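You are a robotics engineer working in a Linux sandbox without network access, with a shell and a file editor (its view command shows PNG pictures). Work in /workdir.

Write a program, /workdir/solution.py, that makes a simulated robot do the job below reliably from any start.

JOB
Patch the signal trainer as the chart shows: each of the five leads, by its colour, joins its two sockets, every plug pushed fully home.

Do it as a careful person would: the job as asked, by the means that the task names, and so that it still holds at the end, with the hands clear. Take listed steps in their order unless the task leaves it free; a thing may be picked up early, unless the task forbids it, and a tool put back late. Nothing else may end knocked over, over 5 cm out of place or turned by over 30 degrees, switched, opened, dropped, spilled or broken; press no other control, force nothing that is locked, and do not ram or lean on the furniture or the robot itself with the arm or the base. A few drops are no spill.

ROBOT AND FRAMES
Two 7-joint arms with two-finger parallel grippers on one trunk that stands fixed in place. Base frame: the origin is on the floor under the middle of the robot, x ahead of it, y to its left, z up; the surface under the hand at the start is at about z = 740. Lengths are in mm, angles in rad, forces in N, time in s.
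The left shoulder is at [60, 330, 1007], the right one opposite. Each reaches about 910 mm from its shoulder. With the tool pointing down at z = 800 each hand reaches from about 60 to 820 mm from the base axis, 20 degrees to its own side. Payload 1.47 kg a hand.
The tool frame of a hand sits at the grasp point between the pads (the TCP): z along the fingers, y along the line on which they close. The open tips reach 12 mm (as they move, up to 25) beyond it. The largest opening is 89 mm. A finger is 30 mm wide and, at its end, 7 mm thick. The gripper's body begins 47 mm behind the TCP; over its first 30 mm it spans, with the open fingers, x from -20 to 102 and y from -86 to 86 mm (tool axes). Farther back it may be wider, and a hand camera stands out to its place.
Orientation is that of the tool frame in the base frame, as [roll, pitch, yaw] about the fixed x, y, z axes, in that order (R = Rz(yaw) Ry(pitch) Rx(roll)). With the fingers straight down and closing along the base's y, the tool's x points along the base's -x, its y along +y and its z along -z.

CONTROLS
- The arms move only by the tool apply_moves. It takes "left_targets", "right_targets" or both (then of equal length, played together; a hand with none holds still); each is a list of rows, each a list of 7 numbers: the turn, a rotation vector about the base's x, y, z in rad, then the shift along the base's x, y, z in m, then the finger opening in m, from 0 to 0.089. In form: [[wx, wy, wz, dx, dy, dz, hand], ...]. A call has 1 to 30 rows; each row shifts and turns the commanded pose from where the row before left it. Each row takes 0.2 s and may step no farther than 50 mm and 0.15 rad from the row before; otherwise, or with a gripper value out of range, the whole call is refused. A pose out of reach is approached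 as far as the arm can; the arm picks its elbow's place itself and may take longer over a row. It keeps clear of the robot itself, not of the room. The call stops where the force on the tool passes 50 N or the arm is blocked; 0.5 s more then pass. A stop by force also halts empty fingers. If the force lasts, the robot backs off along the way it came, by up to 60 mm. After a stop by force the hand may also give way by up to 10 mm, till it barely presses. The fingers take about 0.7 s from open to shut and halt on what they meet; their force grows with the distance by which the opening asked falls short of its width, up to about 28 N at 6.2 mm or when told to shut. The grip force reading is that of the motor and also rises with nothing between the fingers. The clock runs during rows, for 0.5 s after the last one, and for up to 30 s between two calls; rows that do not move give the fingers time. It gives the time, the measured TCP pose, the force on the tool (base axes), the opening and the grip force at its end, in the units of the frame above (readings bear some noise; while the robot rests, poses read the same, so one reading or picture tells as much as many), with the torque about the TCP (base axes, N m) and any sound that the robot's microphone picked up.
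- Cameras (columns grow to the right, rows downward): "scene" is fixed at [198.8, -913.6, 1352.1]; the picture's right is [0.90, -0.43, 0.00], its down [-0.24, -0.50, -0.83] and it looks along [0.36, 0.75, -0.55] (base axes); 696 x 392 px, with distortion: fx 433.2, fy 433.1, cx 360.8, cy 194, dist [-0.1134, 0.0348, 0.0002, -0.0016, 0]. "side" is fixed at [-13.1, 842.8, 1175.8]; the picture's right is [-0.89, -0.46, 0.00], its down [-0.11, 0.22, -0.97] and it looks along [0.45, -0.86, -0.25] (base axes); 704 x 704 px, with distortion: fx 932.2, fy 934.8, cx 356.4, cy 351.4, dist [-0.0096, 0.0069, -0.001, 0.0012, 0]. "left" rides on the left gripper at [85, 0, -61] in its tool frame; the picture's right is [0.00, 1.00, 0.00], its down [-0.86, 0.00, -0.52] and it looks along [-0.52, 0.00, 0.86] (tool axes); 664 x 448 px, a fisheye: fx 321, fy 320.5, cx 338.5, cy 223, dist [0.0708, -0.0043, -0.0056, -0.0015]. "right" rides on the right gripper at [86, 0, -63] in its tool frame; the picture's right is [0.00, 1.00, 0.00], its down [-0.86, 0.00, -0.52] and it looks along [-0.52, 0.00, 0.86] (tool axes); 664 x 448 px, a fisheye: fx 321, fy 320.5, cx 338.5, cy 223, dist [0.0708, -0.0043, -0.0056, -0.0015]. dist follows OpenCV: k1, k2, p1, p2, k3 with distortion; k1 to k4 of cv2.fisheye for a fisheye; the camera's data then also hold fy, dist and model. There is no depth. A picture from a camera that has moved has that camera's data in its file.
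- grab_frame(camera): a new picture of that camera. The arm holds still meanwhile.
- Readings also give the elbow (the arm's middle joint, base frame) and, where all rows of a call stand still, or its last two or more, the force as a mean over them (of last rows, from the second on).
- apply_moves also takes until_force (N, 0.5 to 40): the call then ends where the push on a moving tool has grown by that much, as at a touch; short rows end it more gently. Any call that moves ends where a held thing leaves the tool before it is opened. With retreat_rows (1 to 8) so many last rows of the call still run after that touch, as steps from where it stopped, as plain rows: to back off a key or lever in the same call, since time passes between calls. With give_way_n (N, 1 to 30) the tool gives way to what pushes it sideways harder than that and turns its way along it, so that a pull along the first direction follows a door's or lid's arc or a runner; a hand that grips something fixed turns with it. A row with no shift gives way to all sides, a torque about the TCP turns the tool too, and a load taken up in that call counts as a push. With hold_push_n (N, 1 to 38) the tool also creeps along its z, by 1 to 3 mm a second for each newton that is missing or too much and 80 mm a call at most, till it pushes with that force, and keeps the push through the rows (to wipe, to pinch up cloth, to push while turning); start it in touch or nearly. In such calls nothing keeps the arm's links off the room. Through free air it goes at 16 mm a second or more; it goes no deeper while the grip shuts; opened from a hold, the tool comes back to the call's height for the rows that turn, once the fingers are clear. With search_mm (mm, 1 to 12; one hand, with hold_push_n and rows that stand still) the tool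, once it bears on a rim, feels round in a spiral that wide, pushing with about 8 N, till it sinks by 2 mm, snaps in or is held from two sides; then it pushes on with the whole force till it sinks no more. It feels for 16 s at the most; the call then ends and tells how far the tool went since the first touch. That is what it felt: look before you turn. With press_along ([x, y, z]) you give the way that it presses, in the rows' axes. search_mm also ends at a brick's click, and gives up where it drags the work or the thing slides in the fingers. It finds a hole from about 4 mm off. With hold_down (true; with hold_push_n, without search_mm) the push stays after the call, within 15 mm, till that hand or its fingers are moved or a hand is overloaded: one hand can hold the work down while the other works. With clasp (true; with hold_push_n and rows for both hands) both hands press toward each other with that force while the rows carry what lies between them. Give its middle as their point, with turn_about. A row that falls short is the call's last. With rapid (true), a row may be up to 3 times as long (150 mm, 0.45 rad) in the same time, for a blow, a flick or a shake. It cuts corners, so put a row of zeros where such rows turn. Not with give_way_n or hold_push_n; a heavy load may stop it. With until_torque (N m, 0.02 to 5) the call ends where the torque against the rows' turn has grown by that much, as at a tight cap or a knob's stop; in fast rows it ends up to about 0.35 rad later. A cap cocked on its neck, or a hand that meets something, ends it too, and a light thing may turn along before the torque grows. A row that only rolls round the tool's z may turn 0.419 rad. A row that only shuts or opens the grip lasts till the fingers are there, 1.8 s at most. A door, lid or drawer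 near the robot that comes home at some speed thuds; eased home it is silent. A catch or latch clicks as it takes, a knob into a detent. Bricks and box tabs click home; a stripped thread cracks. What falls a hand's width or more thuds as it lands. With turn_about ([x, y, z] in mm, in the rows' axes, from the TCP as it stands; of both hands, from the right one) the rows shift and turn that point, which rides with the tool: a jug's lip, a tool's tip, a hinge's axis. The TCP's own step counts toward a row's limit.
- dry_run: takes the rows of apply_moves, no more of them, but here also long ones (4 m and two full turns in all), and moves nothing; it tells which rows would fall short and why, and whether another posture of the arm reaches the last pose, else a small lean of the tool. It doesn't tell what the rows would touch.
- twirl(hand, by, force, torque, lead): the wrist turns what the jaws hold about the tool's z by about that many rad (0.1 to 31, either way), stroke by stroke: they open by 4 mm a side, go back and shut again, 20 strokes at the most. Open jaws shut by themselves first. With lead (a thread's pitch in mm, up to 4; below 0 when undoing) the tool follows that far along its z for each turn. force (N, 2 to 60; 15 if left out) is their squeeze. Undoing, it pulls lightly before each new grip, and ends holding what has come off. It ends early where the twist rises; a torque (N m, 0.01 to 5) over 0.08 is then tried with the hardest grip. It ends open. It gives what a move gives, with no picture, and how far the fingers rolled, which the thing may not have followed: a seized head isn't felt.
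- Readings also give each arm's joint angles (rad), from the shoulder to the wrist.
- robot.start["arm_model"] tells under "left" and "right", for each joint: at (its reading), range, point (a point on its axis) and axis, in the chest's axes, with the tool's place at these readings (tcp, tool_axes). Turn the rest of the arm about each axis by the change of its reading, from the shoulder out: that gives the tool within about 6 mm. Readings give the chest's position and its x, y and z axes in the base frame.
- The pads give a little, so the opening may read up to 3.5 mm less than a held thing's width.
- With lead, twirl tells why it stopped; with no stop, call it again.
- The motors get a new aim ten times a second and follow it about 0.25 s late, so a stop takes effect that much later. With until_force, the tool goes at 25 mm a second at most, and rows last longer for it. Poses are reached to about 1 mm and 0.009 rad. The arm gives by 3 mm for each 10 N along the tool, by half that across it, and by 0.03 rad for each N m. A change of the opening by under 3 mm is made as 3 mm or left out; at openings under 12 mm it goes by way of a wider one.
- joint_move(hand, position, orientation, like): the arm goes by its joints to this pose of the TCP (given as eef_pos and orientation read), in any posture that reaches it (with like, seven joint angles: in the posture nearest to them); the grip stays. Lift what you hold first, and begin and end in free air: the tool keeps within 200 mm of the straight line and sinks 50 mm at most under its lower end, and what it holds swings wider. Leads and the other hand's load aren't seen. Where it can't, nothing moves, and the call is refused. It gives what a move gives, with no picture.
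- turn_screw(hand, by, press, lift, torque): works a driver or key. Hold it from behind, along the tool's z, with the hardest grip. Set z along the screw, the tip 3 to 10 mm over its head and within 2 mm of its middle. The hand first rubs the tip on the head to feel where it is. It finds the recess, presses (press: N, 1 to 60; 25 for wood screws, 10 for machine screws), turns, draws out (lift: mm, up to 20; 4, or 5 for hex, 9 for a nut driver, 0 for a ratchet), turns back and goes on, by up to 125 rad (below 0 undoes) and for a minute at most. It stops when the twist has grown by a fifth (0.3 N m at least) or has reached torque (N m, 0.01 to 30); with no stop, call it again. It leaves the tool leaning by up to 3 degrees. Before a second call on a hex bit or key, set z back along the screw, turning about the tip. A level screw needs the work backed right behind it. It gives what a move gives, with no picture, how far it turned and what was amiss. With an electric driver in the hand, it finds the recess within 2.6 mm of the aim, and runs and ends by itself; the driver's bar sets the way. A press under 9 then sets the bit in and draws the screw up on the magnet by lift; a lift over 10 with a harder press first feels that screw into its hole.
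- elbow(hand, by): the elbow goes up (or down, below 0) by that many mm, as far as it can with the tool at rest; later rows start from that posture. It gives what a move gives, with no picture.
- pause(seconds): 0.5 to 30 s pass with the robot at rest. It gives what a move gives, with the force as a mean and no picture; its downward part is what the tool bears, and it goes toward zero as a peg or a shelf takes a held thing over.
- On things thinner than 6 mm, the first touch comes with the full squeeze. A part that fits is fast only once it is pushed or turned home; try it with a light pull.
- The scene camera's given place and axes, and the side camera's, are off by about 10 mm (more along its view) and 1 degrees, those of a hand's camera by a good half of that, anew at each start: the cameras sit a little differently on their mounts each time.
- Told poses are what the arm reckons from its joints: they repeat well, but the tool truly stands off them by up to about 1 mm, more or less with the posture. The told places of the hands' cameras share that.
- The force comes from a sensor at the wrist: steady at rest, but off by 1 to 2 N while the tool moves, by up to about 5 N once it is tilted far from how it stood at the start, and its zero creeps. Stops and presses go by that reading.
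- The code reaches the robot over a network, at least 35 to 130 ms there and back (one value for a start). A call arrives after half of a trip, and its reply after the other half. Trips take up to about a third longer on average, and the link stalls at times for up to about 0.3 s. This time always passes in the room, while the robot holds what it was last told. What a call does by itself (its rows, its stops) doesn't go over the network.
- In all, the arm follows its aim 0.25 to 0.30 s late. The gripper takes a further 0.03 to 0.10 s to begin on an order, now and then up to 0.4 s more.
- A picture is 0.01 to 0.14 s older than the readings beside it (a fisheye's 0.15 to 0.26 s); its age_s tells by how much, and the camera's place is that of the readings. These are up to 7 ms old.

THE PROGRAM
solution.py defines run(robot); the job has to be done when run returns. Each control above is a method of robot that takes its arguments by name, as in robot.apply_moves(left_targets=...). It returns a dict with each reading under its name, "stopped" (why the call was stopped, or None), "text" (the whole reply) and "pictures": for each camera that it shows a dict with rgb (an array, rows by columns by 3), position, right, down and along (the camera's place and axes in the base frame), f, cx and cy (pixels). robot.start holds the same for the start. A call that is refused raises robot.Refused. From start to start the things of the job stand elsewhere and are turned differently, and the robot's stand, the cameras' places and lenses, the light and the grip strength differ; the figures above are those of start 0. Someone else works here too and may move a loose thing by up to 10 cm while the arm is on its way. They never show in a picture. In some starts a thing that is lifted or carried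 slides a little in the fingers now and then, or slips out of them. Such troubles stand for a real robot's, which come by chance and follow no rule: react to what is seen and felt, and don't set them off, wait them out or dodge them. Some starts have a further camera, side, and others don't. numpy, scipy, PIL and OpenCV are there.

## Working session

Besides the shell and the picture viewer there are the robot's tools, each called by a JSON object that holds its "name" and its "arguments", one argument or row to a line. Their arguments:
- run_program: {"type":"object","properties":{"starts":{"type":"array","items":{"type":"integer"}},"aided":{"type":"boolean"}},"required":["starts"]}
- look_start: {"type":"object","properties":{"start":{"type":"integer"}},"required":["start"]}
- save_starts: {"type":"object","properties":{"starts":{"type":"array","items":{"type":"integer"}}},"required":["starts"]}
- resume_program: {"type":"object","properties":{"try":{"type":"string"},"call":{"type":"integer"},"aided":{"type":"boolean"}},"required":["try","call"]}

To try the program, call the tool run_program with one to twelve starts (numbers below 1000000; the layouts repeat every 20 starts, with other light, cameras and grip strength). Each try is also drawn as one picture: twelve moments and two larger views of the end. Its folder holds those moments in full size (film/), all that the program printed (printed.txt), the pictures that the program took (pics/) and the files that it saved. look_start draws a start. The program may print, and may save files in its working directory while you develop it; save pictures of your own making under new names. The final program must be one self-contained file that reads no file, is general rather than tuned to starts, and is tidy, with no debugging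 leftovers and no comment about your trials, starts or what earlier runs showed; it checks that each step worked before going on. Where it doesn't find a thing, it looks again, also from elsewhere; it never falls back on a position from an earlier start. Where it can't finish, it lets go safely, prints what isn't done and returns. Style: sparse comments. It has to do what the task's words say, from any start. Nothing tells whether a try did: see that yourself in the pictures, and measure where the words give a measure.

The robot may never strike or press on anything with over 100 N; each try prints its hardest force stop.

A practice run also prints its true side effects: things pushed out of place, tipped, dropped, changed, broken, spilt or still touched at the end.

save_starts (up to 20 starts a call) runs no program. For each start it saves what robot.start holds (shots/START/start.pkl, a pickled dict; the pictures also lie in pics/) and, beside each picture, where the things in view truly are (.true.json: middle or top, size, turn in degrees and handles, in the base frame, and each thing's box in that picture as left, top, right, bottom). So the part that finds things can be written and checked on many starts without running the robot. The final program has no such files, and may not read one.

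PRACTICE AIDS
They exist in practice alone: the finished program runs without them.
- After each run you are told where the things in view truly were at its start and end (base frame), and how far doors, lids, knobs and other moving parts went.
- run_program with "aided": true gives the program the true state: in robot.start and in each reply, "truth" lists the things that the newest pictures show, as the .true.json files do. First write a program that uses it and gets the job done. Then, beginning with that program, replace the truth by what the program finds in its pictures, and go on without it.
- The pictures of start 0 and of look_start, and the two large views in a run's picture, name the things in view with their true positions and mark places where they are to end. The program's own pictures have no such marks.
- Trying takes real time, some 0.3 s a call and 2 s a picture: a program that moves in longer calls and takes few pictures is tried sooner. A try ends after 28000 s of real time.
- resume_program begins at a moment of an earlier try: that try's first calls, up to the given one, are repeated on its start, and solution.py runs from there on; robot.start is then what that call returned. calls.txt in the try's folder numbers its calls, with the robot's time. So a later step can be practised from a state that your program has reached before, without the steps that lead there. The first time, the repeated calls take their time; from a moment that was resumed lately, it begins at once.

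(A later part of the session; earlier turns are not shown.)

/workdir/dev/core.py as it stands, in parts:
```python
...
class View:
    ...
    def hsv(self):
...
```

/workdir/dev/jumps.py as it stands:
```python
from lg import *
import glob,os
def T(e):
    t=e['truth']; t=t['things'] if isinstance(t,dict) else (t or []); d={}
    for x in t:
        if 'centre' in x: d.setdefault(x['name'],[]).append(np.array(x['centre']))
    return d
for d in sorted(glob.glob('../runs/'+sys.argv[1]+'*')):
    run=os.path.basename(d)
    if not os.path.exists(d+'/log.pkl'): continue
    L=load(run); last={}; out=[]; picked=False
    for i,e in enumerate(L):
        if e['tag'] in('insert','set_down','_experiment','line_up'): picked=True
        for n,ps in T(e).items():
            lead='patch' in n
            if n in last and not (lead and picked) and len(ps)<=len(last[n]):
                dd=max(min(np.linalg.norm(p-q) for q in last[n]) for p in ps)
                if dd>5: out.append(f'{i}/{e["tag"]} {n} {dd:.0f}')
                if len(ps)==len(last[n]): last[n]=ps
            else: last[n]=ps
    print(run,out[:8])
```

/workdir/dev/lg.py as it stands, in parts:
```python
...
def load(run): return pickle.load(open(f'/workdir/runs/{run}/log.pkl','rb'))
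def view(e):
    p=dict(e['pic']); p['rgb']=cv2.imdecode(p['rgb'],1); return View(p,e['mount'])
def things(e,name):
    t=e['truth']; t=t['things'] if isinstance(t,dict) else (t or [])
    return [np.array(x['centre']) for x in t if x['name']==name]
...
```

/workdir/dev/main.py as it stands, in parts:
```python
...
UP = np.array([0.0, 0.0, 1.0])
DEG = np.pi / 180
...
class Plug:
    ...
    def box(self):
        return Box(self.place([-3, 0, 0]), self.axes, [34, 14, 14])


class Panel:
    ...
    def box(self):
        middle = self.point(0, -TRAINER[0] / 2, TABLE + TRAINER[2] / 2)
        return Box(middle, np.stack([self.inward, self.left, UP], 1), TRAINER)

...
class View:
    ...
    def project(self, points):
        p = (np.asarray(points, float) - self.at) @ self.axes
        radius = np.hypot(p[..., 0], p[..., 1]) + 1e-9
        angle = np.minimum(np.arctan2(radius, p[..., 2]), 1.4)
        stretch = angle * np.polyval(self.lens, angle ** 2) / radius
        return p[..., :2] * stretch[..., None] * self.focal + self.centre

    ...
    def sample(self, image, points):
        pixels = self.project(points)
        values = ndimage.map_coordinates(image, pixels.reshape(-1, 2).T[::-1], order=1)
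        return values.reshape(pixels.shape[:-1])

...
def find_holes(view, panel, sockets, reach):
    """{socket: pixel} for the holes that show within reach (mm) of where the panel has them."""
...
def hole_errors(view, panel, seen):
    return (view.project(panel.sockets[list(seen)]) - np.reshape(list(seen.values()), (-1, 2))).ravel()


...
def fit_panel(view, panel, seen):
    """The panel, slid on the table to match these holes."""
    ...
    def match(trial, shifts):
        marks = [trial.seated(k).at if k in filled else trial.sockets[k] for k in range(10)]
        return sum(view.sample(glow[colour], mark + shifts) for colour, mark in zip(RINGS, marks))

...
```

{"name": "run_program", "arguments": {
  "starts": [100,101,102,103,107,112,113,116],
  "aided": true
}}

```text
start 100: the program ran to its end; ended at 1604 s after 769 calls; force stops 0; side effects: none; picture: runs/013_start100/film.png
truly, at the start (base frame, mm): red patch lead middle [484.0, -252.0, 743.0]; red patch plug middle [478.0, -64.0, 747.0], turned -32.0 degrees; red patch plug middle [499.0, -438.0, 747.0], turned -147.0 degrees; blue patch lead middle [503.0, -242.0, 744.0]; blue patch plug middle [512.0, -63.0, 747.0], turned -151.0 degrees; blue patch plug middle [463.0, -417.0, 747.0], turned -122.0 degrees; yellow patch lead middle [390.0, -176.0, 743.0]; yellow patch plug middle [415.0, 11.0, 747.0], turned 4.0 degrees; yellow patch plug middle [366.0, -362.0, 747.0], turned 155.0 degrees; green patch lead middle [408.0, -276.0, 743.0]; green patch plug middle [420.0, -89.0, 747.0], turned 138.0 degrees; green patch plug middle [401.0, -464.0, 747.0], turned 33.0 degrees; white patch lead middle [320.0, -231.0, 743.0]; white patch plug middle [330.0, -44.0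, 747.0], turned 2.0 degrees; white patch plug middle [310.0, -419.0, 747.0], turned 171.0 degrees; iron yoke middle [459.0, 50.0, 753.0], turned -90.0 degrees
truly, at the end (base frame, mm): red patch lead middle [522.0, -212.0, 763.0]; red patch plug middle [560.0, -121.0, 786.0], turned -45.0 degrees; red patch plug middle [585.0, -330.0, 786.0], turned 99.0 degrees; blue patch lead middle [531.0, -262.0, 760.0]; blue patch plug middle [565.0, -156.0, 786.0], turned -83.0 degrees; blue patch plug middle [591.0, -364.0, 786.0], turned -84.0 degrees; yellow patch lead middle [474.0, -256.0, 764.0]; yellow patch plug middle [573.0, -226.0, 786.0], turned 85.0 degrees; yellow patch plug middle [577.0, -260.0, 786.0], turned 107.0 degrees; green patch lead middle [511.0, -389.0, 765.0]; green patch plug middle [581.0, -295.0, 786.0], turned 92.0 degrees; green patch plug middle [593.0, -399.0, 786.0], turned -85.0 degrees; white patch lead middle [478.0, -477.0, 757.0]; white patch plug middle [599.0, -434.0, 786.0], turned -78.0 degrees; white patch plug middle [364.0, -441.0, 748.0], turned 110.0 degrees; signal trainer middle [644.0, -270.0, 795.0], turned -83.0 degrees
9 [2, 3, 2, 2, 21]

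start 101: the program ran to its end; ended at 578 s after 360 calls; force stops 0; side effects: none; picture: runs/013_start101/film.png
truly, at the start (base frame, mm): red patch lead middle [512.0, -228.0, 743.0]; red patch plug middle [515.0, -40.0, 747.0], turned -4.0 degrees; red patch plug middle [508.0, -416.0, 747.0], turned 179.0 degrees; blue patch lead middle [452.0, -216.0, 743.0]; blue patch plug middle [453.0, -28.0, 747.0], turned -171.0 degrees; blue patch plug middle [452.0, -404.0, 747.0], turned -9.0 degrees; yellow patch lead middle [373.0, -230.0, 743.0]; yellow patch plug middle [373.0, -42.0, 747.0], turned -19.0 degrees; yellow patch plug middle [373.0, -418.0, 747.0], turned -165.0 degrees; green patch lead middle [408.0, -226.0, 743.0]; green patch plug middle [408.0, -38.0, 747.0], turned 179.0 degrees; green patch plug middle [408.0, -414.0, 747.0], turned 5.0 degrees; white patch lead middle [332.0, -157.0, 743.0]; white patch plug middle [327.0, 31.0, 747.0], turned 6.0 degrees; white patch plug middle [337.0, -345.0, 747.0], turned 175.0 degrees; brass thumb nut middle [369.0, 68.0, 747.0], turned -90.0 degrees
truly, at the end (base frame, mm): red patch lead middle [485.0, -148.0, 763.0]; red patch plug middle [563.0, -37.0, 786.0], turned 84.0 degrees; red patch plug middle [577.0, -246.0, 786.0], turned -157.0 degrees; blue patch lead middle [525.0, -165.0, 765.0]; blue patch plug middle [564.0, -71.0, 786.0], turned -82.0 degrees; blue patch plug middle [581.0, -281.0, 786.0], turned 98.0 degrees; yellow patch lead middle [473.0, -149.0, 773.0]; yellow patch plug middle [570.0, -141.0, 786.0], turned -84.0 degrees; yellow patch plug middle [573.0, -176.0, 786.0], turned -142.0 degrees; green patch lead middle [482.0, -270.0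, 763.0]; green patch plug middle [575.0, -211.0, 786.0], turned 64.0 degrees; green patch plug middle [583.0, -316.0, 786.0], turned 150.0 degrees; white patch lead middle [485.0, -374.0, 765.0]; white patch plug middle [585.0, -351.0, 786.0], turned 12.0 degrees; white patch plug middle [588.0, -386.0, 786.0], turned 120.0 degrees; signal trainer middle [639.0, -189.0, 795.0], turned -86.0 degrees
10 [2, 2, 2, 2, 2]

start 102: the program ran to its end; ended at 531 s after 322 calls; force stops 0; side effects: none; picture: runs/013_start102/film.png
truly, at the start (base frame, mm): red patch lead middle [627.0, -235.0, 743.0]; red patch plug middle [632.0, -47.0, 747.0], turned -5.0 degrees; red patch plug middle [622.0, -423.0, 747.0], turned 178.0 degrees; blue patch lead middle [554.0, -210.0, 743.0]; blue patch plug middle [567.0, -22.0, 747.0], turned -175.0 degrees; blue patch plug middle [543.0, -398.0, 747.0], turned -12.0 degrees; yellow patch lead middle [473.0, -230.0, 743.0]; yellow patch plug middle [473.0, -42.0, 747.0], turned -19.0 degrees; yellow patch plug middle [473.0, -418.0, 747.0], turned -165.0 degrees; green patch lead middle [510.0, -230.0, 743.0]; green patch plug middle [510.0, -42.0, 747.0], turned -156.0 degrees; green patch plug middle [510.0, -418.0, 747.0], turned -20.0 degrees; white patch lead middle [432.0, -227.0, 743.0]; white patch plug middle [431.0, -39.0, 747.0], turned 5.0 degrees; white patch plug middle [432.0, -415.0, 747.0], turned 174.0 degrees; brass thumb nut middle [469.0, 68.0, 747.0], turned -90.0 degrees
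truly, at the end (base frame, mm): red patch lead middle [610.0, -135.0, 764.0]; red patch plug middle [709.0, -42.0, 786.0], turned -97.0 degrees; red patch plug middle [682.0, -250.0, 786.0], turned -108.0 degrees; blue patch lead middle [647.0, -160.0, 765.0]; blue patch plug middle [704.0, -77.0, 786.0], turned -92.0 degrees; blue patch plug middle [676.0, -285.0, 786.0], turned 87.0 degrees; yellow patch lead middle [593.0, -148.0, 774.0]; yellow patch plug middle [695.0, -146.0, 786.0], turned -99.0 degrees; yellow patch plug middle [690.0, -181.0, 786.0], turned -135.0 degrees; green patch lead middle [604.0, -226.0, 766.0]; green patch plug middle [685.0, -216.0, 786.0], turned -87.0 degrees; green patch plug middle [672.0, -320.0, 786.0], turned 99.0 degrees; white patch lead middle [564.0, -358.0, 765.0]; white patch plug middle [668.0, -355.0, 786.0], turned -104.0 degrees; white patch plug middle [663.0, -389.0, 786.0], turned 153.0 degrees; signal trainer middle [753.0, -207.0, 795.0], turned -97.0 degrees
10 [3, 2, 2, 2, 2]

start 103: the program ran to its end; ended at 807 s after 484 calls; force stops 0; side effects: none; picture: runs/013_start103/film.png
truly, at the start (base frame, mm): red patch lead middle [625.0, -148.0, 743.0]; red patch plug middle [665.0, 36.0, 747.0], turned -9.0 degrees; red patch plug middle [584.0, -331.0, 747.0], turned 0.0 degrees; blue patch lead middle [572.0, -251.0, 743.0]; blue patch plug middle [564.0, -63.0, 747.0], turned 109.0 degrees; blue patch plug middle [582.0, -439.0, 747.0], turned 92.0 degrees; yellow patch lead middle [453.0, -132.0, 743.0]; yellow patch plug middle [424.0, 54.0, 747.0], turned 12.0 degrees; yellow patch plug middle [480.0, -317.0, 747.0], turned -177.0 degrees; green patch lead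 middle [506.0, -212.0, 743.0]; green patch plug middle [508.0, -24.0, 747.0], turned 178.0 degrees; green patch plug middle [504.0, -400.0, 747.0], turned 5.0 degrees; white patch lead middle [411.0, -218.0, 743.0]; white patch plug middle [419.0, -30.0, 747.0], turned 2.0 degrees; white patch plug middle [403.0, -406.0, 747.0], turned 172.0 degrees; iron yoke middle [559.0, 100.0, 753.0], turned -90.0 degrees
truly, at the end (base frame, mm): red patch lead middle [592.0, -190.0, 753.0]; red patch plug middle [645.0, -26.0, 747.0], turned -25.0 degrees; red patch plug middle [675.0, -297.0, 786.0], turned 113.0 degrees; blue patch lead middle [622.0, -217.0, 765.0]; blue patch plug middle [655.0, -123.0, 786.0], turned -80.0 degrees; blue patch plug middle [678.0, -332.0, 786.0], turned 99.0 degrees; yellow patch lead middle [564.0, -219.0, 765.0]; yellow patch plug middle [662.0, -193.0, 786.0], turned 68.0 degrees; yellow patch plug middle [667.0, -228.0, 786.0], turned -111.0 degrees; green patch lead middle [579.0, -323.0, 763.0]; green patch plug middle [671.0, -262.0, 786.0], turned 82.0 degrees; green patch plug middle [681.0, -367.0, 786.0], turned 146.0 degrees; white patch lead middle [590.0, -427.0, 767.0]; white patch plug middle [686.0, -402.0, 786.0], turned -67.0 degrees; white patch plug middle [690.0, -436.0, 786.0], turned -91.0 degrees; signal trainer middle [734.0, -238.0, 795.0], turned -84.0 degrees
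9 [22, 2, 2, 2, 2]

start 107: the program ran to its end; ended at 616 s after 366 calls; force stops 0; side effects: none; picture: runs/013_start107/film.png
truly, at the start (base frame, mm): red patch lead middle [501.0, -308.0, 743.0]; red patch plug middle [481.0, -121.0, 747.0], turned 3.0 degrees; red patch plug middle [520.0, -495.0, 747.0], turned -175.0 degrees; blue patch lead middle [449.0, -279.0, 743.0]; blue patch plug middle [446.0, -91.0, 747.0], turned -170.0 degrees; blue patch plug middle [452.0, -467.0, 747.0], turned -7.0 degrees; yellow patch lead middle [373.0, -330.0, 743.0]; yellow patch plug middle [373.0, -142.0, 747.0], turned -19.0 degrees; yellow patch plug middle [373.0, -518.0, 747.0], turned -165.0 degrees; green patch lead middle [407.0, -328.0, 743.0]; green patch plug middle [405.0, -140.0, 747.0], turned 180.0 degrees; green patch plug middle [409.0, -516.0, 747.0], turned 6.0 degrees; white patch lead middle [311.0, -268.0, 743.0]; white patch plug middle [310.0, -80.0, 747.0], turned 5.0 degrees; white patch plug middle [310.0, -456.0, 747.0], turned 174.0 degrees; brass thumb nut middle [369.0, -32.0, 747.0], turned -90.0 degrees
truly, at the end (base frame, mm): red patch lead middle [498.0, -301.0, 759.0]; red patch plug middle [545.0, -190.0, 786.0], turned -82.0 degrees; red patch plug middle [568.0, -398.0, 786.0], turned 95.0 degrees; blue patch lead middle [510.0, -347.0, 763.0]; blue patch plug middle [549.0, -224.0, 786.0], turned 92.0 degrees; blue patch plug middle [572.0, -433.0, 786.0], turned -87.0 degrees; yellow patch lead middle [457.0, -321.0, 765.0]; yellow patch plug middle [556.0, -294.0, 786.0], turned -55.0 degrees; yellow patch plug middle [559.0, -329.0, 786.0], turned 130.0 degrees; green patch lead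 middle [491.0, -455.0, 763.0]; green patch plug middle [564.0, -364.0, 786.0], turned 83.0 degrees; green patch plug middle [572.0, -468.0, 786.0], turned 161.0 degrees; white patch lead middle [484.0, -509.0, 772.0]; white patch plug middle [580.0, -503.0, 786.0], turned -67.0 degrees; white patch plug middle [583.0, -537.0, 786.0], turned 17.0 degrees; signal trainer middle [627.0, -339.0, 795.0], turned -84.0 degrees
10 [3, 2, 2, 2, 2]

start 112: the program ran to its end; ended at 640 s after 380 calls; force stops 0; side effects: none; picture: runs/013_start112/film.png
truly, at the start (base frame, mm): red patch lead middle [580.0, -268.0, 743.0]; red patch plug middle [580.0, -80.0, 747.0], turned -3.0 degrees; red patch plug middle [581.0, -456.0, 747.0], turned 180.0 degrees; blue patch lead middle [485.0, -219.0, 743.0]; blue patch plug middle [468.0, -32.0, 747.0], turned -166.0 degrees; blue patch plug middle [501.0, -406.0, 747.0], turned -3.0 degrees; yellow patch lead middle [369.0, -208.0, 743.0]; yellow patch plug middle [369.0, -20.0, 747.0], turned 3.0 degrees; yellow patch plug middle [369.0, -396.0, 747.0], turned 174.0 degrees; green patch lead middle [415.0, -216.0, 743.0]; green patch plug middle [412.0, -28.0, 747.0], turned -180.0 degrees; green patch plug middle [419.0, -404.0, 747.0], turned 6.0 degrees; white patch lead middle [332.0, -204.0, 743.0]; white patch plug middle [335.0, -16.0, 747.0], turned 4.0 degrees; white patch plug middle [328.0, -392.0, 747.0], turned 173.0 degrees; brass thumb nut middle [369.0, 68.0, 747.0], turned -90.0 degrees
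truly, at the end (base frame, mm): red patch lead middle [570.0, -174.0, 765.0]; red patch plug middle [611.0, -91.0, 786.0], turned -29.0 degrees; red patch plug middle [611.0, -300.0, 786.0], turned 94.0 degrees; blue patch lead middle [567.0, -215.0, 765.0]; blue patch plug middle [611.0, -125.0, 786.0], turned -85.0 degrees; blue patch plug middle [610.0, -335.0, 786.0], turned 94.0 degrees; yellow patch lead middle [515.0, -197.0, 765.0]; yellow patch plug middle [611.0, -195.0, 786.0], turned -51.0 degrees; yellow patch plug middle [610.0, -230.0, 786.0], turned 146.0 degrees; green patch lead middle [513.0, -317.0, 763.0]; green patch plug middle [610.0, -265.0, 786.0], turned -62.0 degrees; green patch plug middle [611.0, -370.0, 786.0], turned 147.0 degrees; white patch lead middle [514.0, -433.0, 766.0]; white patch plug middle [611.0, -405.0, 786.0], turned -83.0 degrees; white patch plug middle [610.0, -440.0, 786.0], turned -91.0 degrees; signal trainer middle [676.0, -248.0, 795.0], turned -90.0 degrees
10 [4, 2, 2, 2, 2]

start 113: the program ran to its end; ended at 627 s after 408 calls; force stops 0; side effects: none; picture: runs/013_start113/film.png
truly, at the start (base frame, mm): red patch lead middle [505.0, -269.0, 744.0]; red patch plug middle [561.0, -92.0, 747.0], turned -39.0 degrees; red patch plug middle [491.0, -454.0, 747.0], turned 173.0 degrees; blue patch lead middle [468.0, -171.0, 744.0]; blue patch plug middle [506.0, 12.0, 747.0], turned -161.0 degrees; blue patch plug middle [451.0, -359.0, 747.0], turned 32.0 degrees; yellow patch lead middle [373.0, -230.0, 743.0]; yellow patch plug middle [373.0, -42.0, 747.0], turned -19.0 degrees; yellow patch plug middle [373.0, -418.0, 747.0], turned -165.0 degrees; green patch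 lead middle [495.0, -175.0, 743.0]; green patch plug middle [468.0, 9.0, 747.0], turned -142.0 degrees; green patch plug middle [528.0, -359.0, 747.0], turned -13.0 degrees; white patch lead middle [305.0, -164.0, 743.0]; white patch plug middle [304.0, 24.0, 747.0], turned 5.0 degrees; white patch plug middle [305.0, -352.0, 747.0], turned 174.0 degrees; iron yoke middle [459.0, 100.0, 753.0], turned -90.0 degrees
truly, at the end (base frame, mm): red patch lead middle [473.0, -201.0, 756.0]; red patch plug middle [554.0, -76.0, 749.0], turned -47.0 degrees; red patch plug middle [563.0, -251.0, 786.0], turned -125.0 degrees; blue patch lead middle [514.0, -166.0, 762.0]; blue patch plug middle [564.0, -76.0, 786.0], turned -84.0 degrees; blue patch plug middle [562.0, -286.0, 786.0], turned 94.0 degrees; yellow patch lead middle [462.0, -164.0, 765.0]; yellow patch plug middle [563.0, -146.0, 786.0], turned -28.0 degrees; yellow patch plug middle [564.0, -181.0, 786.0], turned 151.0 degrees; green patch lead middle [492.0, -234.0, 760.0]; green patch plug middle [563.0, -216.0, 786.0], turned -101.0 degrees; green patch plug middle [561.0, -321.0, 786.0], turned -113.0 degrees; white patch lead middle [460.0, -371.0, 765.0]; white patch plug middle [562.0, -356.0, 786.0], turned -164.0 degrees; white patch plug middle [562.0, -391.0, 786.0], turned 132.0 degrees; signal trainer middle [629.0, -199.0, 795.0], turned -90.0 degrees
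9 [7, 2, 2, 3, 2]

start 116: the program ran to its end; ended at 678 s after 432 calls; force stops 0; side effects: none; picture: runs/013_start116/film.png
truly, at the start (base frame, mm): red patch lead middle [567.0, -284.0, 743.0]; red patch plug middle [598.0, -99.0, 747.0], turned -25.0 degrees; red patch plug middle [537.0, -470.0, 747.0], turned 179.0 degrees; blue patch lead middle [585.0, -363.0, 743.0]; blue patch plug middle [641.0, -184.0, 747.0], turned 84.0 degrees; blue patch plug middle [554.0, -548.0, 747.0], turned 40.0 degrees; yellow patch lead middle [423.0, -330.0, 743.0]; yellow patch plug middle [423.0, -142.0, 747.0], turned -19.0 degrees; yellow patch plug middle [423.0, -518.0, 747.0], turned -165.0 degrees; green patch lead middle [485.0, -318.0, 743.0]; green patch plug middle [500.0, -130.0, 747.0], turned 175.0 degrees; green patch plug middle [471.0, -505.0, 747.0], turned 1.0 degrees; white patch lead middle [380.0, -327.0, 743.0]; white patch plug middle [385.0, -139.0, 747.0], turned 3.0 degrees; white patch plug middle [375.0, -515.0, 747.0], turned 172.0 degrees; brass thumb nut middle [419.0, -32.0, 747.0], turned -90.0 degrees
truly, at the end (base frame, mm): red patch lead middle [597.0, -285.0, 765.0]; red patch plug middle [647.0, -204.0, 786.0], turned -88.0 degrees; red patch plug middle [646.0, -414.0, 786.0], turned 95.0 degrees; blue patch lead middle [572.0, -344.0, 753.0]; blue patch plug middle [640.0, -187.0, 747.0], turned 60.0 degrees; blue patch plug middle [646.0, -449.0, 786.0], turned 104.0 degrees; yellow patch lead middle [544.0, -323.0, 765.0]; yellow patch plug middle [646.0, -309.0, 786.0], turned -17.0 degrees; yellow patch plug middle [646.0, -344.0, 786.0], turned 178.0 degrees; green patch lead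 middle [557.0, -455.0, 767.0]; green patch plug middle [646.0, -379.0, 786.0], turned 85.0 degrees; green patch plug middle [645.0, -484.0, 786.0], turned -93.0 degrees; white patch lead middle [552.0, -512.0, 777.0]; white patch plug middle [645.0, -519.0, 786.0], turned -22.0 degrees; white patch plug middle [644.0, -554.0, 786.0], turned -64.0 degrees; signal trainer middle [711.0, -362.0, 795.0], turned -90.0 degrees
9 [2, 5, 2, 2, 2]
```

```bash
cd /workdir/dev; python3 jumps.py 013 | cut -c1-260; cat > sum.py <<'E'
import sys,re
# one line per attempt
for d in sys.argv[1:]:
    print('==',d); line=''; n=0
    for l in open(f'/workdir/runs/{d}/log.txt'):
        l=l.strip()
        m=re.match(r'#(\d+) PIC (\d+) (\w+)',l)
        if m: pic=m.group(2); call=m.group(1); n+=m.group(3)=='survey'
        if l.startswith('> patch_one') or l.startswith('> inspect') or l.startswith('END'):
            if line: print(line)
            line=f'p{pic} c{call} s{n} '+re.sub(r'\s+',' ',l.replace('> patch_one','').replace('747.','').replace('. ',' '))[:90]; n=0
        elif l.startswith('< aim') and 'None' in l.split('(')[0]: line+=' AIM-NONE'
        elif l.startswith('< take'):
            m=re.search(r'= (\w+) Grip\(sq=(\w+),turn=(-?\d+),lean=(\d+),w=([\d.]+),z=([\d.]+)',l)
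            line+=(' take' if m[1]=='True' else ' TAKE-FAIL')+('' if m[2]=='True' else ' NSQ')+(f' turn{m[3]}' if m[3]!='0' else '')+(f' lean{m[4]}' if m[4]!='0' else '')+(f' z{m[6]}' if m[6]!='766.6' else '')+(f' w{w}' if abs(float(w)-14.4)>.5 else '')
        elif l.startswith('< line_up') and 'False' in l: line+=' LINEUP-FAIL'
        elif l.startswith('< enter') and 'False' in l: line+=' ENTER-FAIL'
        elif l.startswith('< push_home'): line+=f' F{fmax:.0f}'+(' snap' if 'True' in l else ' NOSNAP')
        elif l.startswith('> push_home'): fmax=0
        elif l.startswith('< standing_proud'): line+=' '+l.split('=')[1].strip()[:4]
        elif l.startswith('< pose_in_hand'): line+=' ih'+l.split('=')[1].strip()
        elif l.startswith('> set_down'): line+=' setdown'
        elif l.startswith('> drag'): line+=' DRAG'
        elif 'REFUSED' in l or 'Error' in l: line+=' '+l[:100]
        m=re.match(r'#\d+ t.*F \[(.*?)\] w ([\d.]+)',l)
        if m:
            w=m[2]; fmax=max(globals().get('fmax',0),-float(m[1].split()[0]))
            if 'search_mm' in l: line+=' search'
            if 'left the tool' in l: line+=f' LEFT(w{w})'
            if 'thud' in l: line+=' THUD'
            if 'passed' in l or 'blocked' in l: line+=' BLOCKED'
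    print(line)
E
python3 sum.py 013_start100 013_start103 | cut -c1-150 | awk 'NR<=16 || (NR>=33 && NR<=54)'
```

```text
013_start100 ['116/secure signal trainer 6']
013_start101 ['60/secure signal trainer 5']
013_start102 ['10/survey red patch lead 50', '10/survey red patch plug 52']
013_start103 []
013_start107 []
013_start112 ['8/survey red patch lead 83', '8/survey red patch plug 80', '63/secure signal trainer 5']
013_start113 []
013_start116 []
== 013_start100
p6 c14 s1  blue[ 462.4 -414.4 ]@-87/0.92 8 take F16 snap -0.5
p11 c44 s1  blue[ 549.8 -151.1 ]@84/0.65 2 take NSQ turn-80 z769.6 w30.0 setdown
p13 c61 s1  blue[ 448.5 -147.7 ]@76/0.96 2 take F11 snap -0.5
p18 c90 s1  red[ 498.7 -435 ]@-87/0.92 7 take F18 snap 0.00
p23 c116 s1  red[478.8 -74.4 ]@68/0.90 1 take F12 snap -0.5
p28 c145 s1  green[419.1 -92.4 ]@85/0.97 6 take z769.9 F16 snap 0.00
p33 c174 s1  green[ 400.7 -480.5 ]@-78/0.97 9 take search F24 snap 0.00
p38 c211 s1  yellow[ 366.1 -359.2 ]@-98/0.86 5 take F15 snap 0.00
p43 c240 s1  yellow[413.9 -2.2 ]@83/0.82 4 take F22 snap 0.00
p48 c271 s1  white[328 -43.2 ]@88/0.94 10 take F14 snap 3.50 take z805.6 F22 NOSNAP -3.0
p54 c318 s1  white[ 291.2 -429.1 ]@-119/0.97 11 take LINEUP-FAIL setdown
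p57 c341 s1  white[ 343.7 -417.7 ]@-132/0.99 11 take LINEUP-FAIL setdown
p60 c361 s1  white[ 350.1 -416.9 ]@-148/0.99 11 take LINEUP-FAIL setdown
p63 c381 s1  white[ 349.3 -417.8 ]@-150/0.99 11 take LINEUP-FAIL setdown
p66 c401 s1  white[ 348.7 -417.9 ]@-150/0.99 11 take LINEUP-FAIL setdown
p120 c751 s0 > inspect -3.0 -3.0 -3.0 -3.0 -0.5 -3.0 -3.0 -3.0 -3.0 None
p124 c759 s0 > inspect -3.0 -3.0 -3.0 -3.0 -3.0 -3.0 -3.0 -3.0 -3.0 None
p129 c769 s0 END {1, 2, 4, 5, 6, 7, 8, 9, 10} {'red': 2, 'blue': 3, 'yellow': 2, 'green': 2, 'white': 2
== 013_start103
p6 c14 s1  red[ 584.8 -329.3 ]@-102/0.92 7 take z769.9 F13 snap -0.5
p11 c43 s1  red[644.4 -30.1 ]@57/0.88 1 TAKE-FAIL NSQ turn-90 z769.6 w54.3
p13 c51 s1  red[644.1 -30.2 ]@57/0.91 1 TAKE-FAIL NSQ turn-90 z769.6 w54.3
p15 c59 s1  red[643.8 -30.7 ]@57/0.92 1 TAKE-FAIL NSQ turn-90 z769.6 w54.3
p17 c67 s1  red[644.3 -30.6 ]@57/0.90 1 TAKE-FAIL NSQ turn-90 z769.6 w54.3
p19 c75 s1  blue[ 581.1 -436 ]@-87/0.92 8 take F14 snap -0.5
p24 c102 s1  blue[564.6 -75.6 ]@68/0.96 2 take F16 snap 0.00
p29 c132 s1  green[ 503.9 -397.8 ]@-91/0.96 9 take F18 snap 0.00
p34 c159 s1  green[ 515.1 -100.9 ]@87/0.96 6 take F16 snap -0.5
p39 c188 s1  yellow[ 480.3 -315.1 ]@-82/0.91 5 take F15 snap -0.5
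p44 c217 s1  yellow[438.8 18.9 ]@103/0.93 4 take F20 snap -0.5
p49 c247 s1  white[418.1 -31.1 ]@89/0.95 10 take F13 snap 0.00
p54 c275 s1  white[ 390.8 -417.2 ]@-106/0.96 11 take F19 snap 4.50 take z805.6 F23 NOSNAP -3.0
p60 c322 s1  red[644.8 -30.2 ]@56/0.91 1 TAKE-FAIL NSQ turn-90 z769.6 w54.3
p62 c332 s1  red[643.6 -30.4 ]@57/0.93 1 TAKE-FAIL NSQ turn-90 z769.6 w54.3
p64 c340 s1  red[644.5 -30 ]@57/0.90 1 TAKE-FAIL NSQ turn-90 z769.6 w54.3
p66 c348 s1  red[644.5 -30.2 ]@57/0.89 1 TAKE-FAIL NSQ turn-90 z769.6 w54.3
p68 c356 s1  red[644.3 -30 ]@57/0.89 1 TAKE-FAIL NSQ turn-90 z769.6 w54.3
```

```bash
cd /workdir/dev; python3 sum.py 013_start101 013_start102 013_start107 013_start112 013_start113 013_start116 | grep -vE "s1 .*[0-9] take F[0-9]+ snap [-0-9.]+$" | cut -c1-170; grep -A12 "PIC 12 aim" ../runs/013_start103/log.txt | cut -c1-200
```

```text
== 013_start101
p7 c16 s2  red[ 507.8 -412.2 ]@-91/0.94 7 take F18 snap 0.00
p12 c46 s1  red[520.9 -46.6 ]@36/0.89 1 take lean4 z767.5 F18 snap -0.5
p52 c280 s1  white[ 363.5 -135 ]@100/0.97 10 take F14 snap 2.50 take z805.6 F22 NOSNAP -3.0
p57 c326 s0 > inspect 3.00 2.00 4.50 take z805.6 F20 NOSNAP -0.5 0.00 0.00 0.00 0.50 0.50 0.00 1.00 0.50 1.00
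p65 c360 s0 END {1, 2, 4, 5, 6, 7, 8, 9, 10, 11} {'red': 2, 'blue': 2, 'yellow': 2, 'green': 2, 'white
== 013_start102
p8 c19 s3  red[ 622.6 -417.5 ]@-93/0.95 7 take NSQ lean16 z769.6 w15.5 setdown
p15 c63 s1  red[641.8 -16.7 ]@38/0.86 1 take w17.2 F18 snap -0.5
p59 c312 s0 > inspect -3.0 -3.0 -3.0 -3.0 -3.0 -2.5 -1.5 -1.5 0.00 1.50
p64 c322 s0 END {1, 2, 4, 5, 6, 7, 8, 9, 10, 11} {'red': 3, 'blue': 2, 'yellow': 2, 'green': 2, 'white
== 013_start107
p11 c43 s1  red[ 547.9 -402.4 ]@-71/0.89 7 take NSQ turn80 z769.6 w27.3 setdown
p33 c181 s1  green[ 409.5 -537.7 ]@-77/0.96 9 take F27 NOSNAP -0.5 take z805.6 F28 NOSNAP 0.50
p58 c352 s0 > inspect -2.5 -3.0 2.00 -0.5 -1.0 -1.0 -0.5 -1.0 3.50 0.00 -0.5 0.00
p65 c366 s0 END {1, 2, 4, 5, 6, 7, 8, 9, 10, 11} {'red': 3, 'blue': 2, 'yellow': 2, 'green': 2, 'white
== 013_start112
p6 c14 s1  red[ 581.3 -452.6 ]@-89/0.94 7 take NSQ lean20 z770.2 w15.5 setdown
p13 c60 s1  red[589.6 -49 ]@47/0.92 1 take NSQ turn-80 z769.6 w39.2 setdown
p60 c347 s0 > inspect 5.00 4.50 5.50 take z805.6 F22 NOSNAP -0.5 -0.5 -0.5 -0.5 0.50 -0.5 -0.5 0.00 -0.5 -0.5
p68 c380 s0 END {1, 2, 4, 5, 6, 7, 8, 9, 10, 11} {'red': 4, 'blue': 2, 'yellow': 2, 'green': 2, 'white
== 013_start113
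p11 c41 s1  red[547.2 -80.4 ]@26/0.93 1 AIM-NONE
p13 c46 s1  red[547.1 -80.5 ]@26/0.90 1 AIM-NONE
p15 c51 s1  red[547.4 -80 ]@25/0.90 1 AIM-NONE
p17 c56 s1  red[547.5 -80.4 ]@26/0.91 1 AIM-NONE
p19 c61 s1  green[ 527.5 -355.9 ]@-83/0.91 9 take NSQ lean20 z770.2 w15.6 setdown
p32 c135 s2  green[ 492.8 -336.8 ]@-89/0.94 9 take search F23 snap -0.5
p38 c168 s2  green[470.1 -45.3 ]@85/0.95 6 take F14 snap -1.0
p46 c204 s4  yellow[ 372.5 -414.6 ]@-90/0.95 5 take F19 snap -0.5
p54 c239 s4  yellow[377.8 -38.4 ]@53/0.92 4 take F15 snap 0.00
p62 c274 s4  white[ 305.3 -349.6 ]@-89/0.99 11 take F13 snap 0.50
p70 c309 s4  white[ 344.4 -140.1 ]@96/0.99 10 take F18 snap -1.0
p78 c344 s4  red[547.5 -82.2 ]@42/0.56 1 AIM-NONE
p83 c355 s4  red[547.9 -82.5 ]@42/0.56 1 AIM-NONE
p88 c366 s4 > inspect None -0.5 -0.5 -1.0 -1.0 0.50 1.00 1.50 1.00 1.50
p96 c382 s4 > inspect None -0.5 -0.5 -0.5 -0.5 1.00 1.50 1.50 1.00 1.00
p104 c398 s4 > inspect None -0.5 -0.5 -0.5 -0.5 0.00 0.50 0.50 0.50 0.50
p109 c408 s0 END {2, 4, 5, 6, 7, 8, 9, 10, 11} {'red': 7, 'blue': 2, 'yellow': 2, 'green': 3, 'white': 
== 013_start116
p11 c42 s1  blue[ 639.3 -192.8 ]@55/0.91 2 AIM-NONE
p13 c48 s1  blue[ 639.4 -191.8 ]@56/0.91 2 AIM-NONE
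p15 c53 s1  blue[ 639.5 -191.9 ]@55/0.90 2 AIM-NONE
p17 c58 s1  blue[ 639.7 -192.3 ]@55/0.85 2 AIM-NONE
p19 c63 s1  red[ 538 -467.8 ]@-100/0.83 7 take z769.9 F21 snap -1.0
p32 c129 s4  green[ 499.8 -132.5 ]@86/0.98 6 take F14 snap -1.0
p39 c162 s3  green[ 470.9 -523.5 ]@-70/0.97 9 take F16 snap -1.0
p46 c196 s3  yellow[ 423.2 -515.1 ]@-90/0.88 5 take F13 snap -1.0
p53 c229 s3  yellow[ 425.7 -142.6 ]@73/0.91 4 take F19 snap -1.0
p60 c263 s3  white[ 384.7 -140.9 ]@89/0.95 10 take F18 snap 2.00 take z805.6 F27 NOSNAP 2.50 take z805.6 F22 NOSNAP 4.00
p69 c328 s3  white[ 366.3 -527.6 ]@-96/0.93 11 take F21 snap -2.5
p77 c370 s4 > inspect -0.5 None 1.00 0.00 0.00 -0.5 0.00 0.00 1.00 1.50 1.50 take z805.6 F24 NOSNAP -2.0
p87 c406 s4 > inspect -0.5 None 1.50 -0.5 -0.5 0.00 -0.5 0.00 0.50 1.00
p95 c422 s4 > inspect -0.5 None 1.50 -0.5 -0.5 -0.5 0.00 0.50 0.00 1.50
p100 c432 s0 END {1, 4, 5, 6, 7, 8, 9, 10, 11} {'red': 2, 'blue': 5, 'yellow': 2, 'green': 2, 'white': 
     #45 PIC 12 aim
     < plan = Grip(sq=False,turn=-90,lean=0,w=54,z=769.6,held=None)  
   < aim = Grip(sq=False,turn=-90,lean=0,w=54,z=769.6,held=None)  
   > take  Grip(sq=False,turn=-90,lean=0,w=54,z=769.6,held=None)
     #46 t73 r n3 [635.7 -31.6 885.4] F [-0.3 -0.1 -0.1] w 54.3 J [ 0.1  0.5 -1.9]  
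     #47 t77 r n4 [635.2 -31.3 803.8] F [-0.9 -0.6  1.2] w 54.3 J [ 0.1  0.5 -1.9] {'until_force': 6} stopped in row 3 (right hand): the force on the tool changed by as much as was asked; the commande
   < take = False Grip(sq=False,turn=-90,lean=0,w=54,z=769.6,held=None) 
   #48 t78 r n3 [635.4 -31.2 803.9] F [-0.4 -0.2  0.6] w 54.3 J [ 0.1  0.5 -1.9]  
   #49 t80 r n3 [634.7 -31.3 884.1] F [ 0.1 -0.6  0.1] w 54.3 J [ 0.1  0.5 -1.9]  
 < patch_one = None  
 > survey 
   #50 t82 r n10 [ 549.8 -254.5 1040.9] F [-0.4 -0.4  0.3] w 24.3 J [-0.4  0.7 -2.8]  
   #51 PIC 13 survey
```

```bash
cd /workdir/dev; python3 lg.py 3 0.75 - 013_start103:12 013_start113:12,13 013_start116:12,13 013_start100:53
```

```text
(no output)
```

View /workdir/view/a.png

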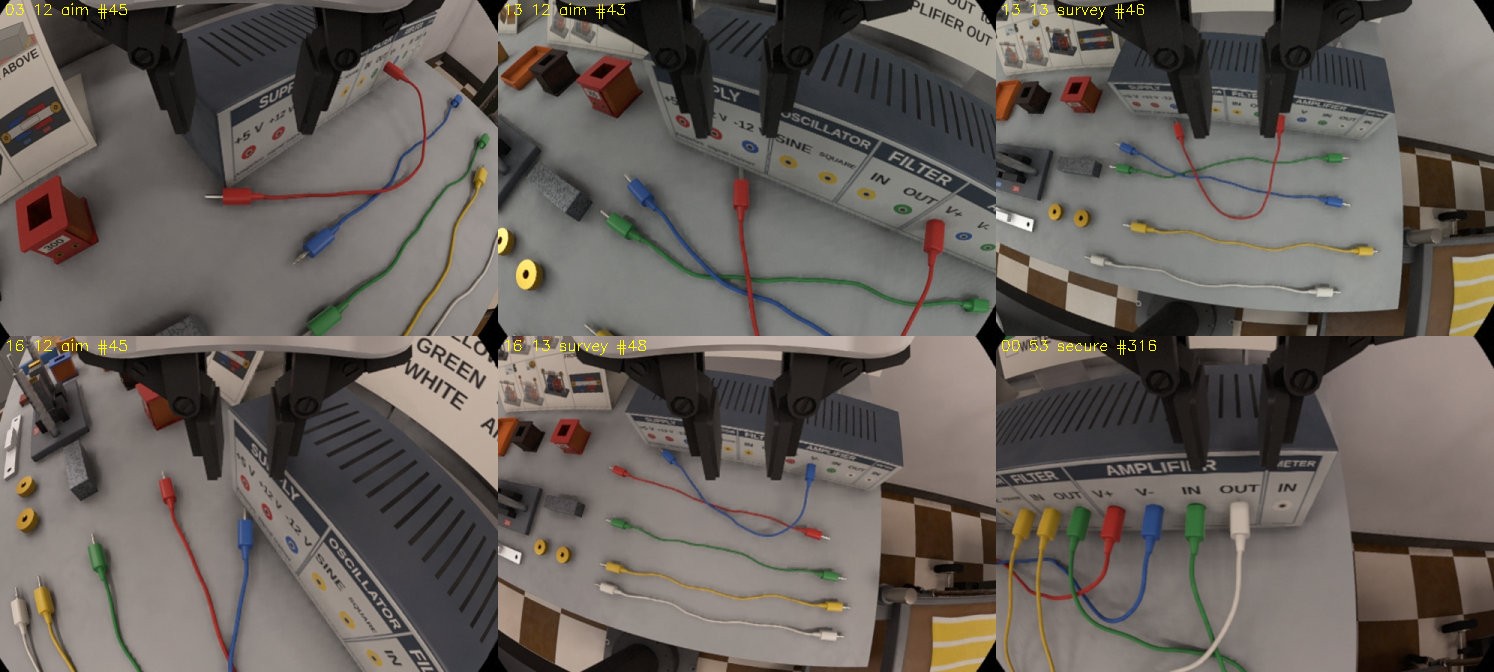

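```bash
cd /workdir/dev; grep -B14 -m1 "< push_home = False" ../runs/013_start107/log.txt | cut -c1-150; cat > lab.py <<'E'
from lg import *
import glob,os,time
def label_view(view, panel, k, spare=0):
    across, up = np.arange(-20 - spare, 21 + spare), np.arange(9 - spare, 44 + spare)
    points = panel.sockets[k] + across[:, None] * panel.left + up[:, None, None] * UP
    return view.sample(view.hsv[..., 2], points)
def likeness(a, b): return cv2.matchTemplate(a, b, cv2.TM_CCOEFF_NORMED)
def learn_labels(views, panel):
    labels = []
    for k in range(12):
        looks = [label_view(view, panel, k) for view in views]
        pair = max(itertools.combinations(looks, 2), key=lambda two: likeness(*two)[0, 0] * (np.min(two) > 0))
        labels.append(np.mean(pair, 0))
    return labels
def find_labels(view, panel, labels, dbg=None):
    seen = {}
    for k, label in enumerate(labels):
        score = cv2.resize(likeness(label_view(view, panel, k, 14), label), None, fx=5, fy=5, interpolation=cv2.INTER_CUBIC)
        _, best, _, place = cv2.minMaxLoc(score)
        across, up = (np.array(place) - 2) / 5 - 14
        if dbg is not None: dbg.append((best,across,up))
        if best > 0.85 and max(abs(across), abs(up)) < 13:
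            seen[k] = view.project(panel.sockets[k] + across * panel.left + up * UP)
    return seen
if __name__=='__main__':
  ims=[]
  for run in ['013_start100','013_start101','013_start102','013_start116']:
    L=load(run); e0=[e for e in L if e['tag']=='survey'][0]; p0=Panel(*e0['panel'])
    views=[]
    for e in L:
        if e['tag']=='calibrate': e=dict(e); e['mount']=e0['mount']; views.append(view(e))
    labels=learn_labels(views,p0); ims.append(np.hstack([l[::-1,::-1] for l in labels]))
    for i,e in list(enumerate(L))[6:62]:
        if e['tag'] in('aim',) or (i%5 and i<50): continue
        v=view(e); p=Panel(*e['panel']); d=[]; s=find_labels(v,p,labels,d); q=fit_panel(v,p,s); s=find_labels(v,q,labels); q=fit_panel(v,q,s)
        h=find_holes(v,q,set(range(12))-e['filled'],3); T=things(e,'signal trainer')
        if run[-3:] in('100','102'): print(run[-3:],i,e['tag'][:4],len(s),'rms %.2f'%np.std(hole_errors(v,q,s)) if s else '',(q.middle-p.middle)[:2],round((q.yaw-p.yaw)/DEG,1),'T',[(q.box().middle-t)[:2] for t in T][:1],'holes',len(h),np.abs(hole_errors(v,q,h)).max().round(1) if h else '')
  cv2.imwrite('../view/a.png',cv2.resize((np.vstack(ims)*200).clip(0,255),None,fx=2.5,fy=2.5))
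E
python3 lab.py | sed 's/array//; s/  */ /g'
```

```text
       #198 t350 r n2 [ 540.7 -469.9  805.8] F [0.1 0.1 0. ] w 14.4 J [ 0.8 -1.2  2.2]  
     < line_up = True  
     > enter  Grip(sq=True,turn=0,lean=0,w=24,z=766.6,held=[-7.5 -0.  19.5])
       #199 t353 r n8 [ 548.  -469.8  805.8] F [-0.5  0.  -0.1] w 14.4 J [ 0.8 -1.2  2.2] {'until_force': 7} stopped in row 8 (right hand): the force 
     < enter = True  
     > push_home  Grip(sq=True,turn=0,lean=0,w=24,z=766.6,held=[-7.5 -0.  19.5]) [0.1 0.1 0. ] 26
       #200 t355 r n6 [ 554.  -469.1  806. ] F [-8.9  1.   3.3] w 14.4 J [ 0.7 -1.1  2.2]  
       #201 t356 r n3 [ 554.8 -469.2  806. ] F [-13.1   1.7   5.2] w 14.4 J [ 0.7 -1.1  2.2]  
       #202 t357 r n3 [ 555.1 -469.1  806.1] F [-14.4   0.6   4. ] w 14.4 J [ 0.7 -1.1  2.2]  
       #203 t358 r n3 [ 556.  -468.8  806.2] F [-17.4   1.1   5.6] w 14.4 J [ 0.7 -1.1  2.2]  
       #204 t360 r n3 [ 556.1 -468.8  806.3] F [-20.    1.6   4.7] w 14.4 J [ 0.7 -1.1  2.2]  
       #205 t361 r n3 [ 556.5 -468.7  806.4] F [-23.7   1.1   4.3] w 14.4 J [ 0.7 -1.1  2.2]  
       #206 t362 r n3 [ 556.5 -468.9  806.5] F [-26.9   0.6   3.6] w 14.4 J [ 0.7 -1.1  2.2]  
       #207 t363 r n2 [ 556.3 -468.6  806.2] F [-5.7 -3.5 -4.5] w 14.4 J [ 0.7 -1.1  2.2]  
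     < push_home = False  
100 10 secu 6 rms 0.33 [-1.3 -0.3] -0.1 T [([-2.1, 0.1])] holes 10 0.7
100 15 line 2 rms 0.13 [ 1.3 -0.5] -0.1 T [([ 0.8, -0.3])] holes 6 2.9
100 20 line 2 rms 0.13 [-0.2 -0.3] 0.1 T [([-1.2, 0.3])] holes 8 0.7
100 25 line 2 rms 0.10 [ 1.8 -0.4] -0.4 T [] holes 6 3.7
100 30 line 2 rms 0.22 [-0.6 0.6] 0.2 T [([-1.6, 0.2])] holes 7 0.9
100 35 line 1 rms 0.00 [0.2 1. ] -0.0 T [([-0.7, 0.7])] holes 4 1.3
100 40 line 2 rms 0.20 [0. 0.1] -0.2 T [([-0.9, 0.4])] holes 5 1.4
100 45 line 1 rms 0.01 [ 1.6 -0.5] 0.2 T [([ 0.4, -0. ])] holes 3 2.1
100 50 line 1 rms 0.00 [0.2 1. ] 0.0 T [([-0.6, 1.2])] holes 1 1.7
100 51 line 1 rms 0.00 [-0.6 0. ] -0.0 T [([-1.1, 0.4])] holes 2 1.9
100 52 secu 3 rms 0.62 [-6.7 -1.2] 0.9 T [([-3.4, -1. ])] holes 2 2.6
100 53 secu 5 rms 0.49 [-1.4 -2.2] 2.2 T [([-2.3, -0.8])] holes 2 1.4
100 54 surv 0 [0. 0.] 0.0 T [([-0.6, -0.7])] holes 0 
100 56 line 1 rms 0.00 [2.3 0.5] 0.2 T [([ 1.6, -0.1])] holes 0 
100 57 surv 1 rms 0.00 [-2.7 -0.6] 0.3 T [([-3.4, -1. ])] holes 1 0.4
100 59 line 1 rms 0.00 [2.9 1.3] 0.2 T [([2.2, 0.8])] holes 0 
100 60 surv 1 rms 0.00 [-2.7 -0.6] 0.3 T [([-3.4, -1. ])] holes 1 0.5
102 10 surv 3 rms 0.13 [ 0.3 -1. ] -0.0 T [([ 0.6, -0.1])] holes 7 1.0
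102 15 surv 4 rms 0.10 [-0.6 -0.4] -0.0 T [([ 0.6, -0.1])] holes 6 0.5
102 20 surv 4 rms 0.09 [-0.1 -0. ] 0.2 T [([ 0.6, -0. ])] holes 6 0.9
102 25 surv 4 rms 0.06 [2.8 0.1] -0.0 T [([ 0.5, -0.3])] holes 5 0.5
102 30 surv 4 rms 0.15 [ 1.2 -0.1] -0.1 T [([-0.5, 0.3])] holes 4 0.3
102 35 surv 3 rms 0.18 [ 1.4 -0.9] -0.1 T [([-0.7, -0.2])] holes 4 0.6
102 40 surv 3 rms 0.10 [2.1 1.1] -0.1 T [([-0.3, 0.2])] holes 4 0.4
102 45 surv 3 rms 0.13 [-1.3 0.9] 0.0 T [([-0.8, 0.5])] holes 2 0.1
102 50 surv 3 rms 0.08 [-0.1 0.2] -0.1 T [([0.1, 0.5])] holes 2 0.1
102 52 line 1 rms 0.00 [-1.5 -0.5] -0.1 T [([-1.6, -0. ])] holes 2 3.7
102 53 line 0 [0. 0.] 0.0 T [([-3.4, 2.1])] holes 1 1.4
102 54 secu 0 [0. 0.] 0.0 T [([-6.2, 2.6])] holes 0 
102 55 surv 3 rms 0.11 [ 6.5 -2.7] -0.8 T [([ 0.3, -0.7])] holes 2 0.5
102 57 line 2 rms 0.26 [ 5.4 -2.1] -0.8 T [([-0.9, -0.2])] holes 1 1.5
102 58 line 1 rms 0.00 [ 3.1 -0.8] 0.1 T [([-0.5, 1.4])] holes 1 4.1
102 59 secu 5 rms 0.52 [ 2.6 -0.5] -1.3 T [([-1.3, 0.1])] holes 1 0.4
102 60 insp 4 rms 0.17 [4.5 0. ] -1.3 T [([0.6, 0.7])] holes 2 1.5
102 61 insp 4 rms 0.20 [4.1 0.5] -1.2 T [([0.2, 1.3])] holes 1 1.2[ WARN:0@6.025] global loadsave.cpp:1063 imwrite_ Unsupported depth image for selected encoder is fallbacked to CV_8U.
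```

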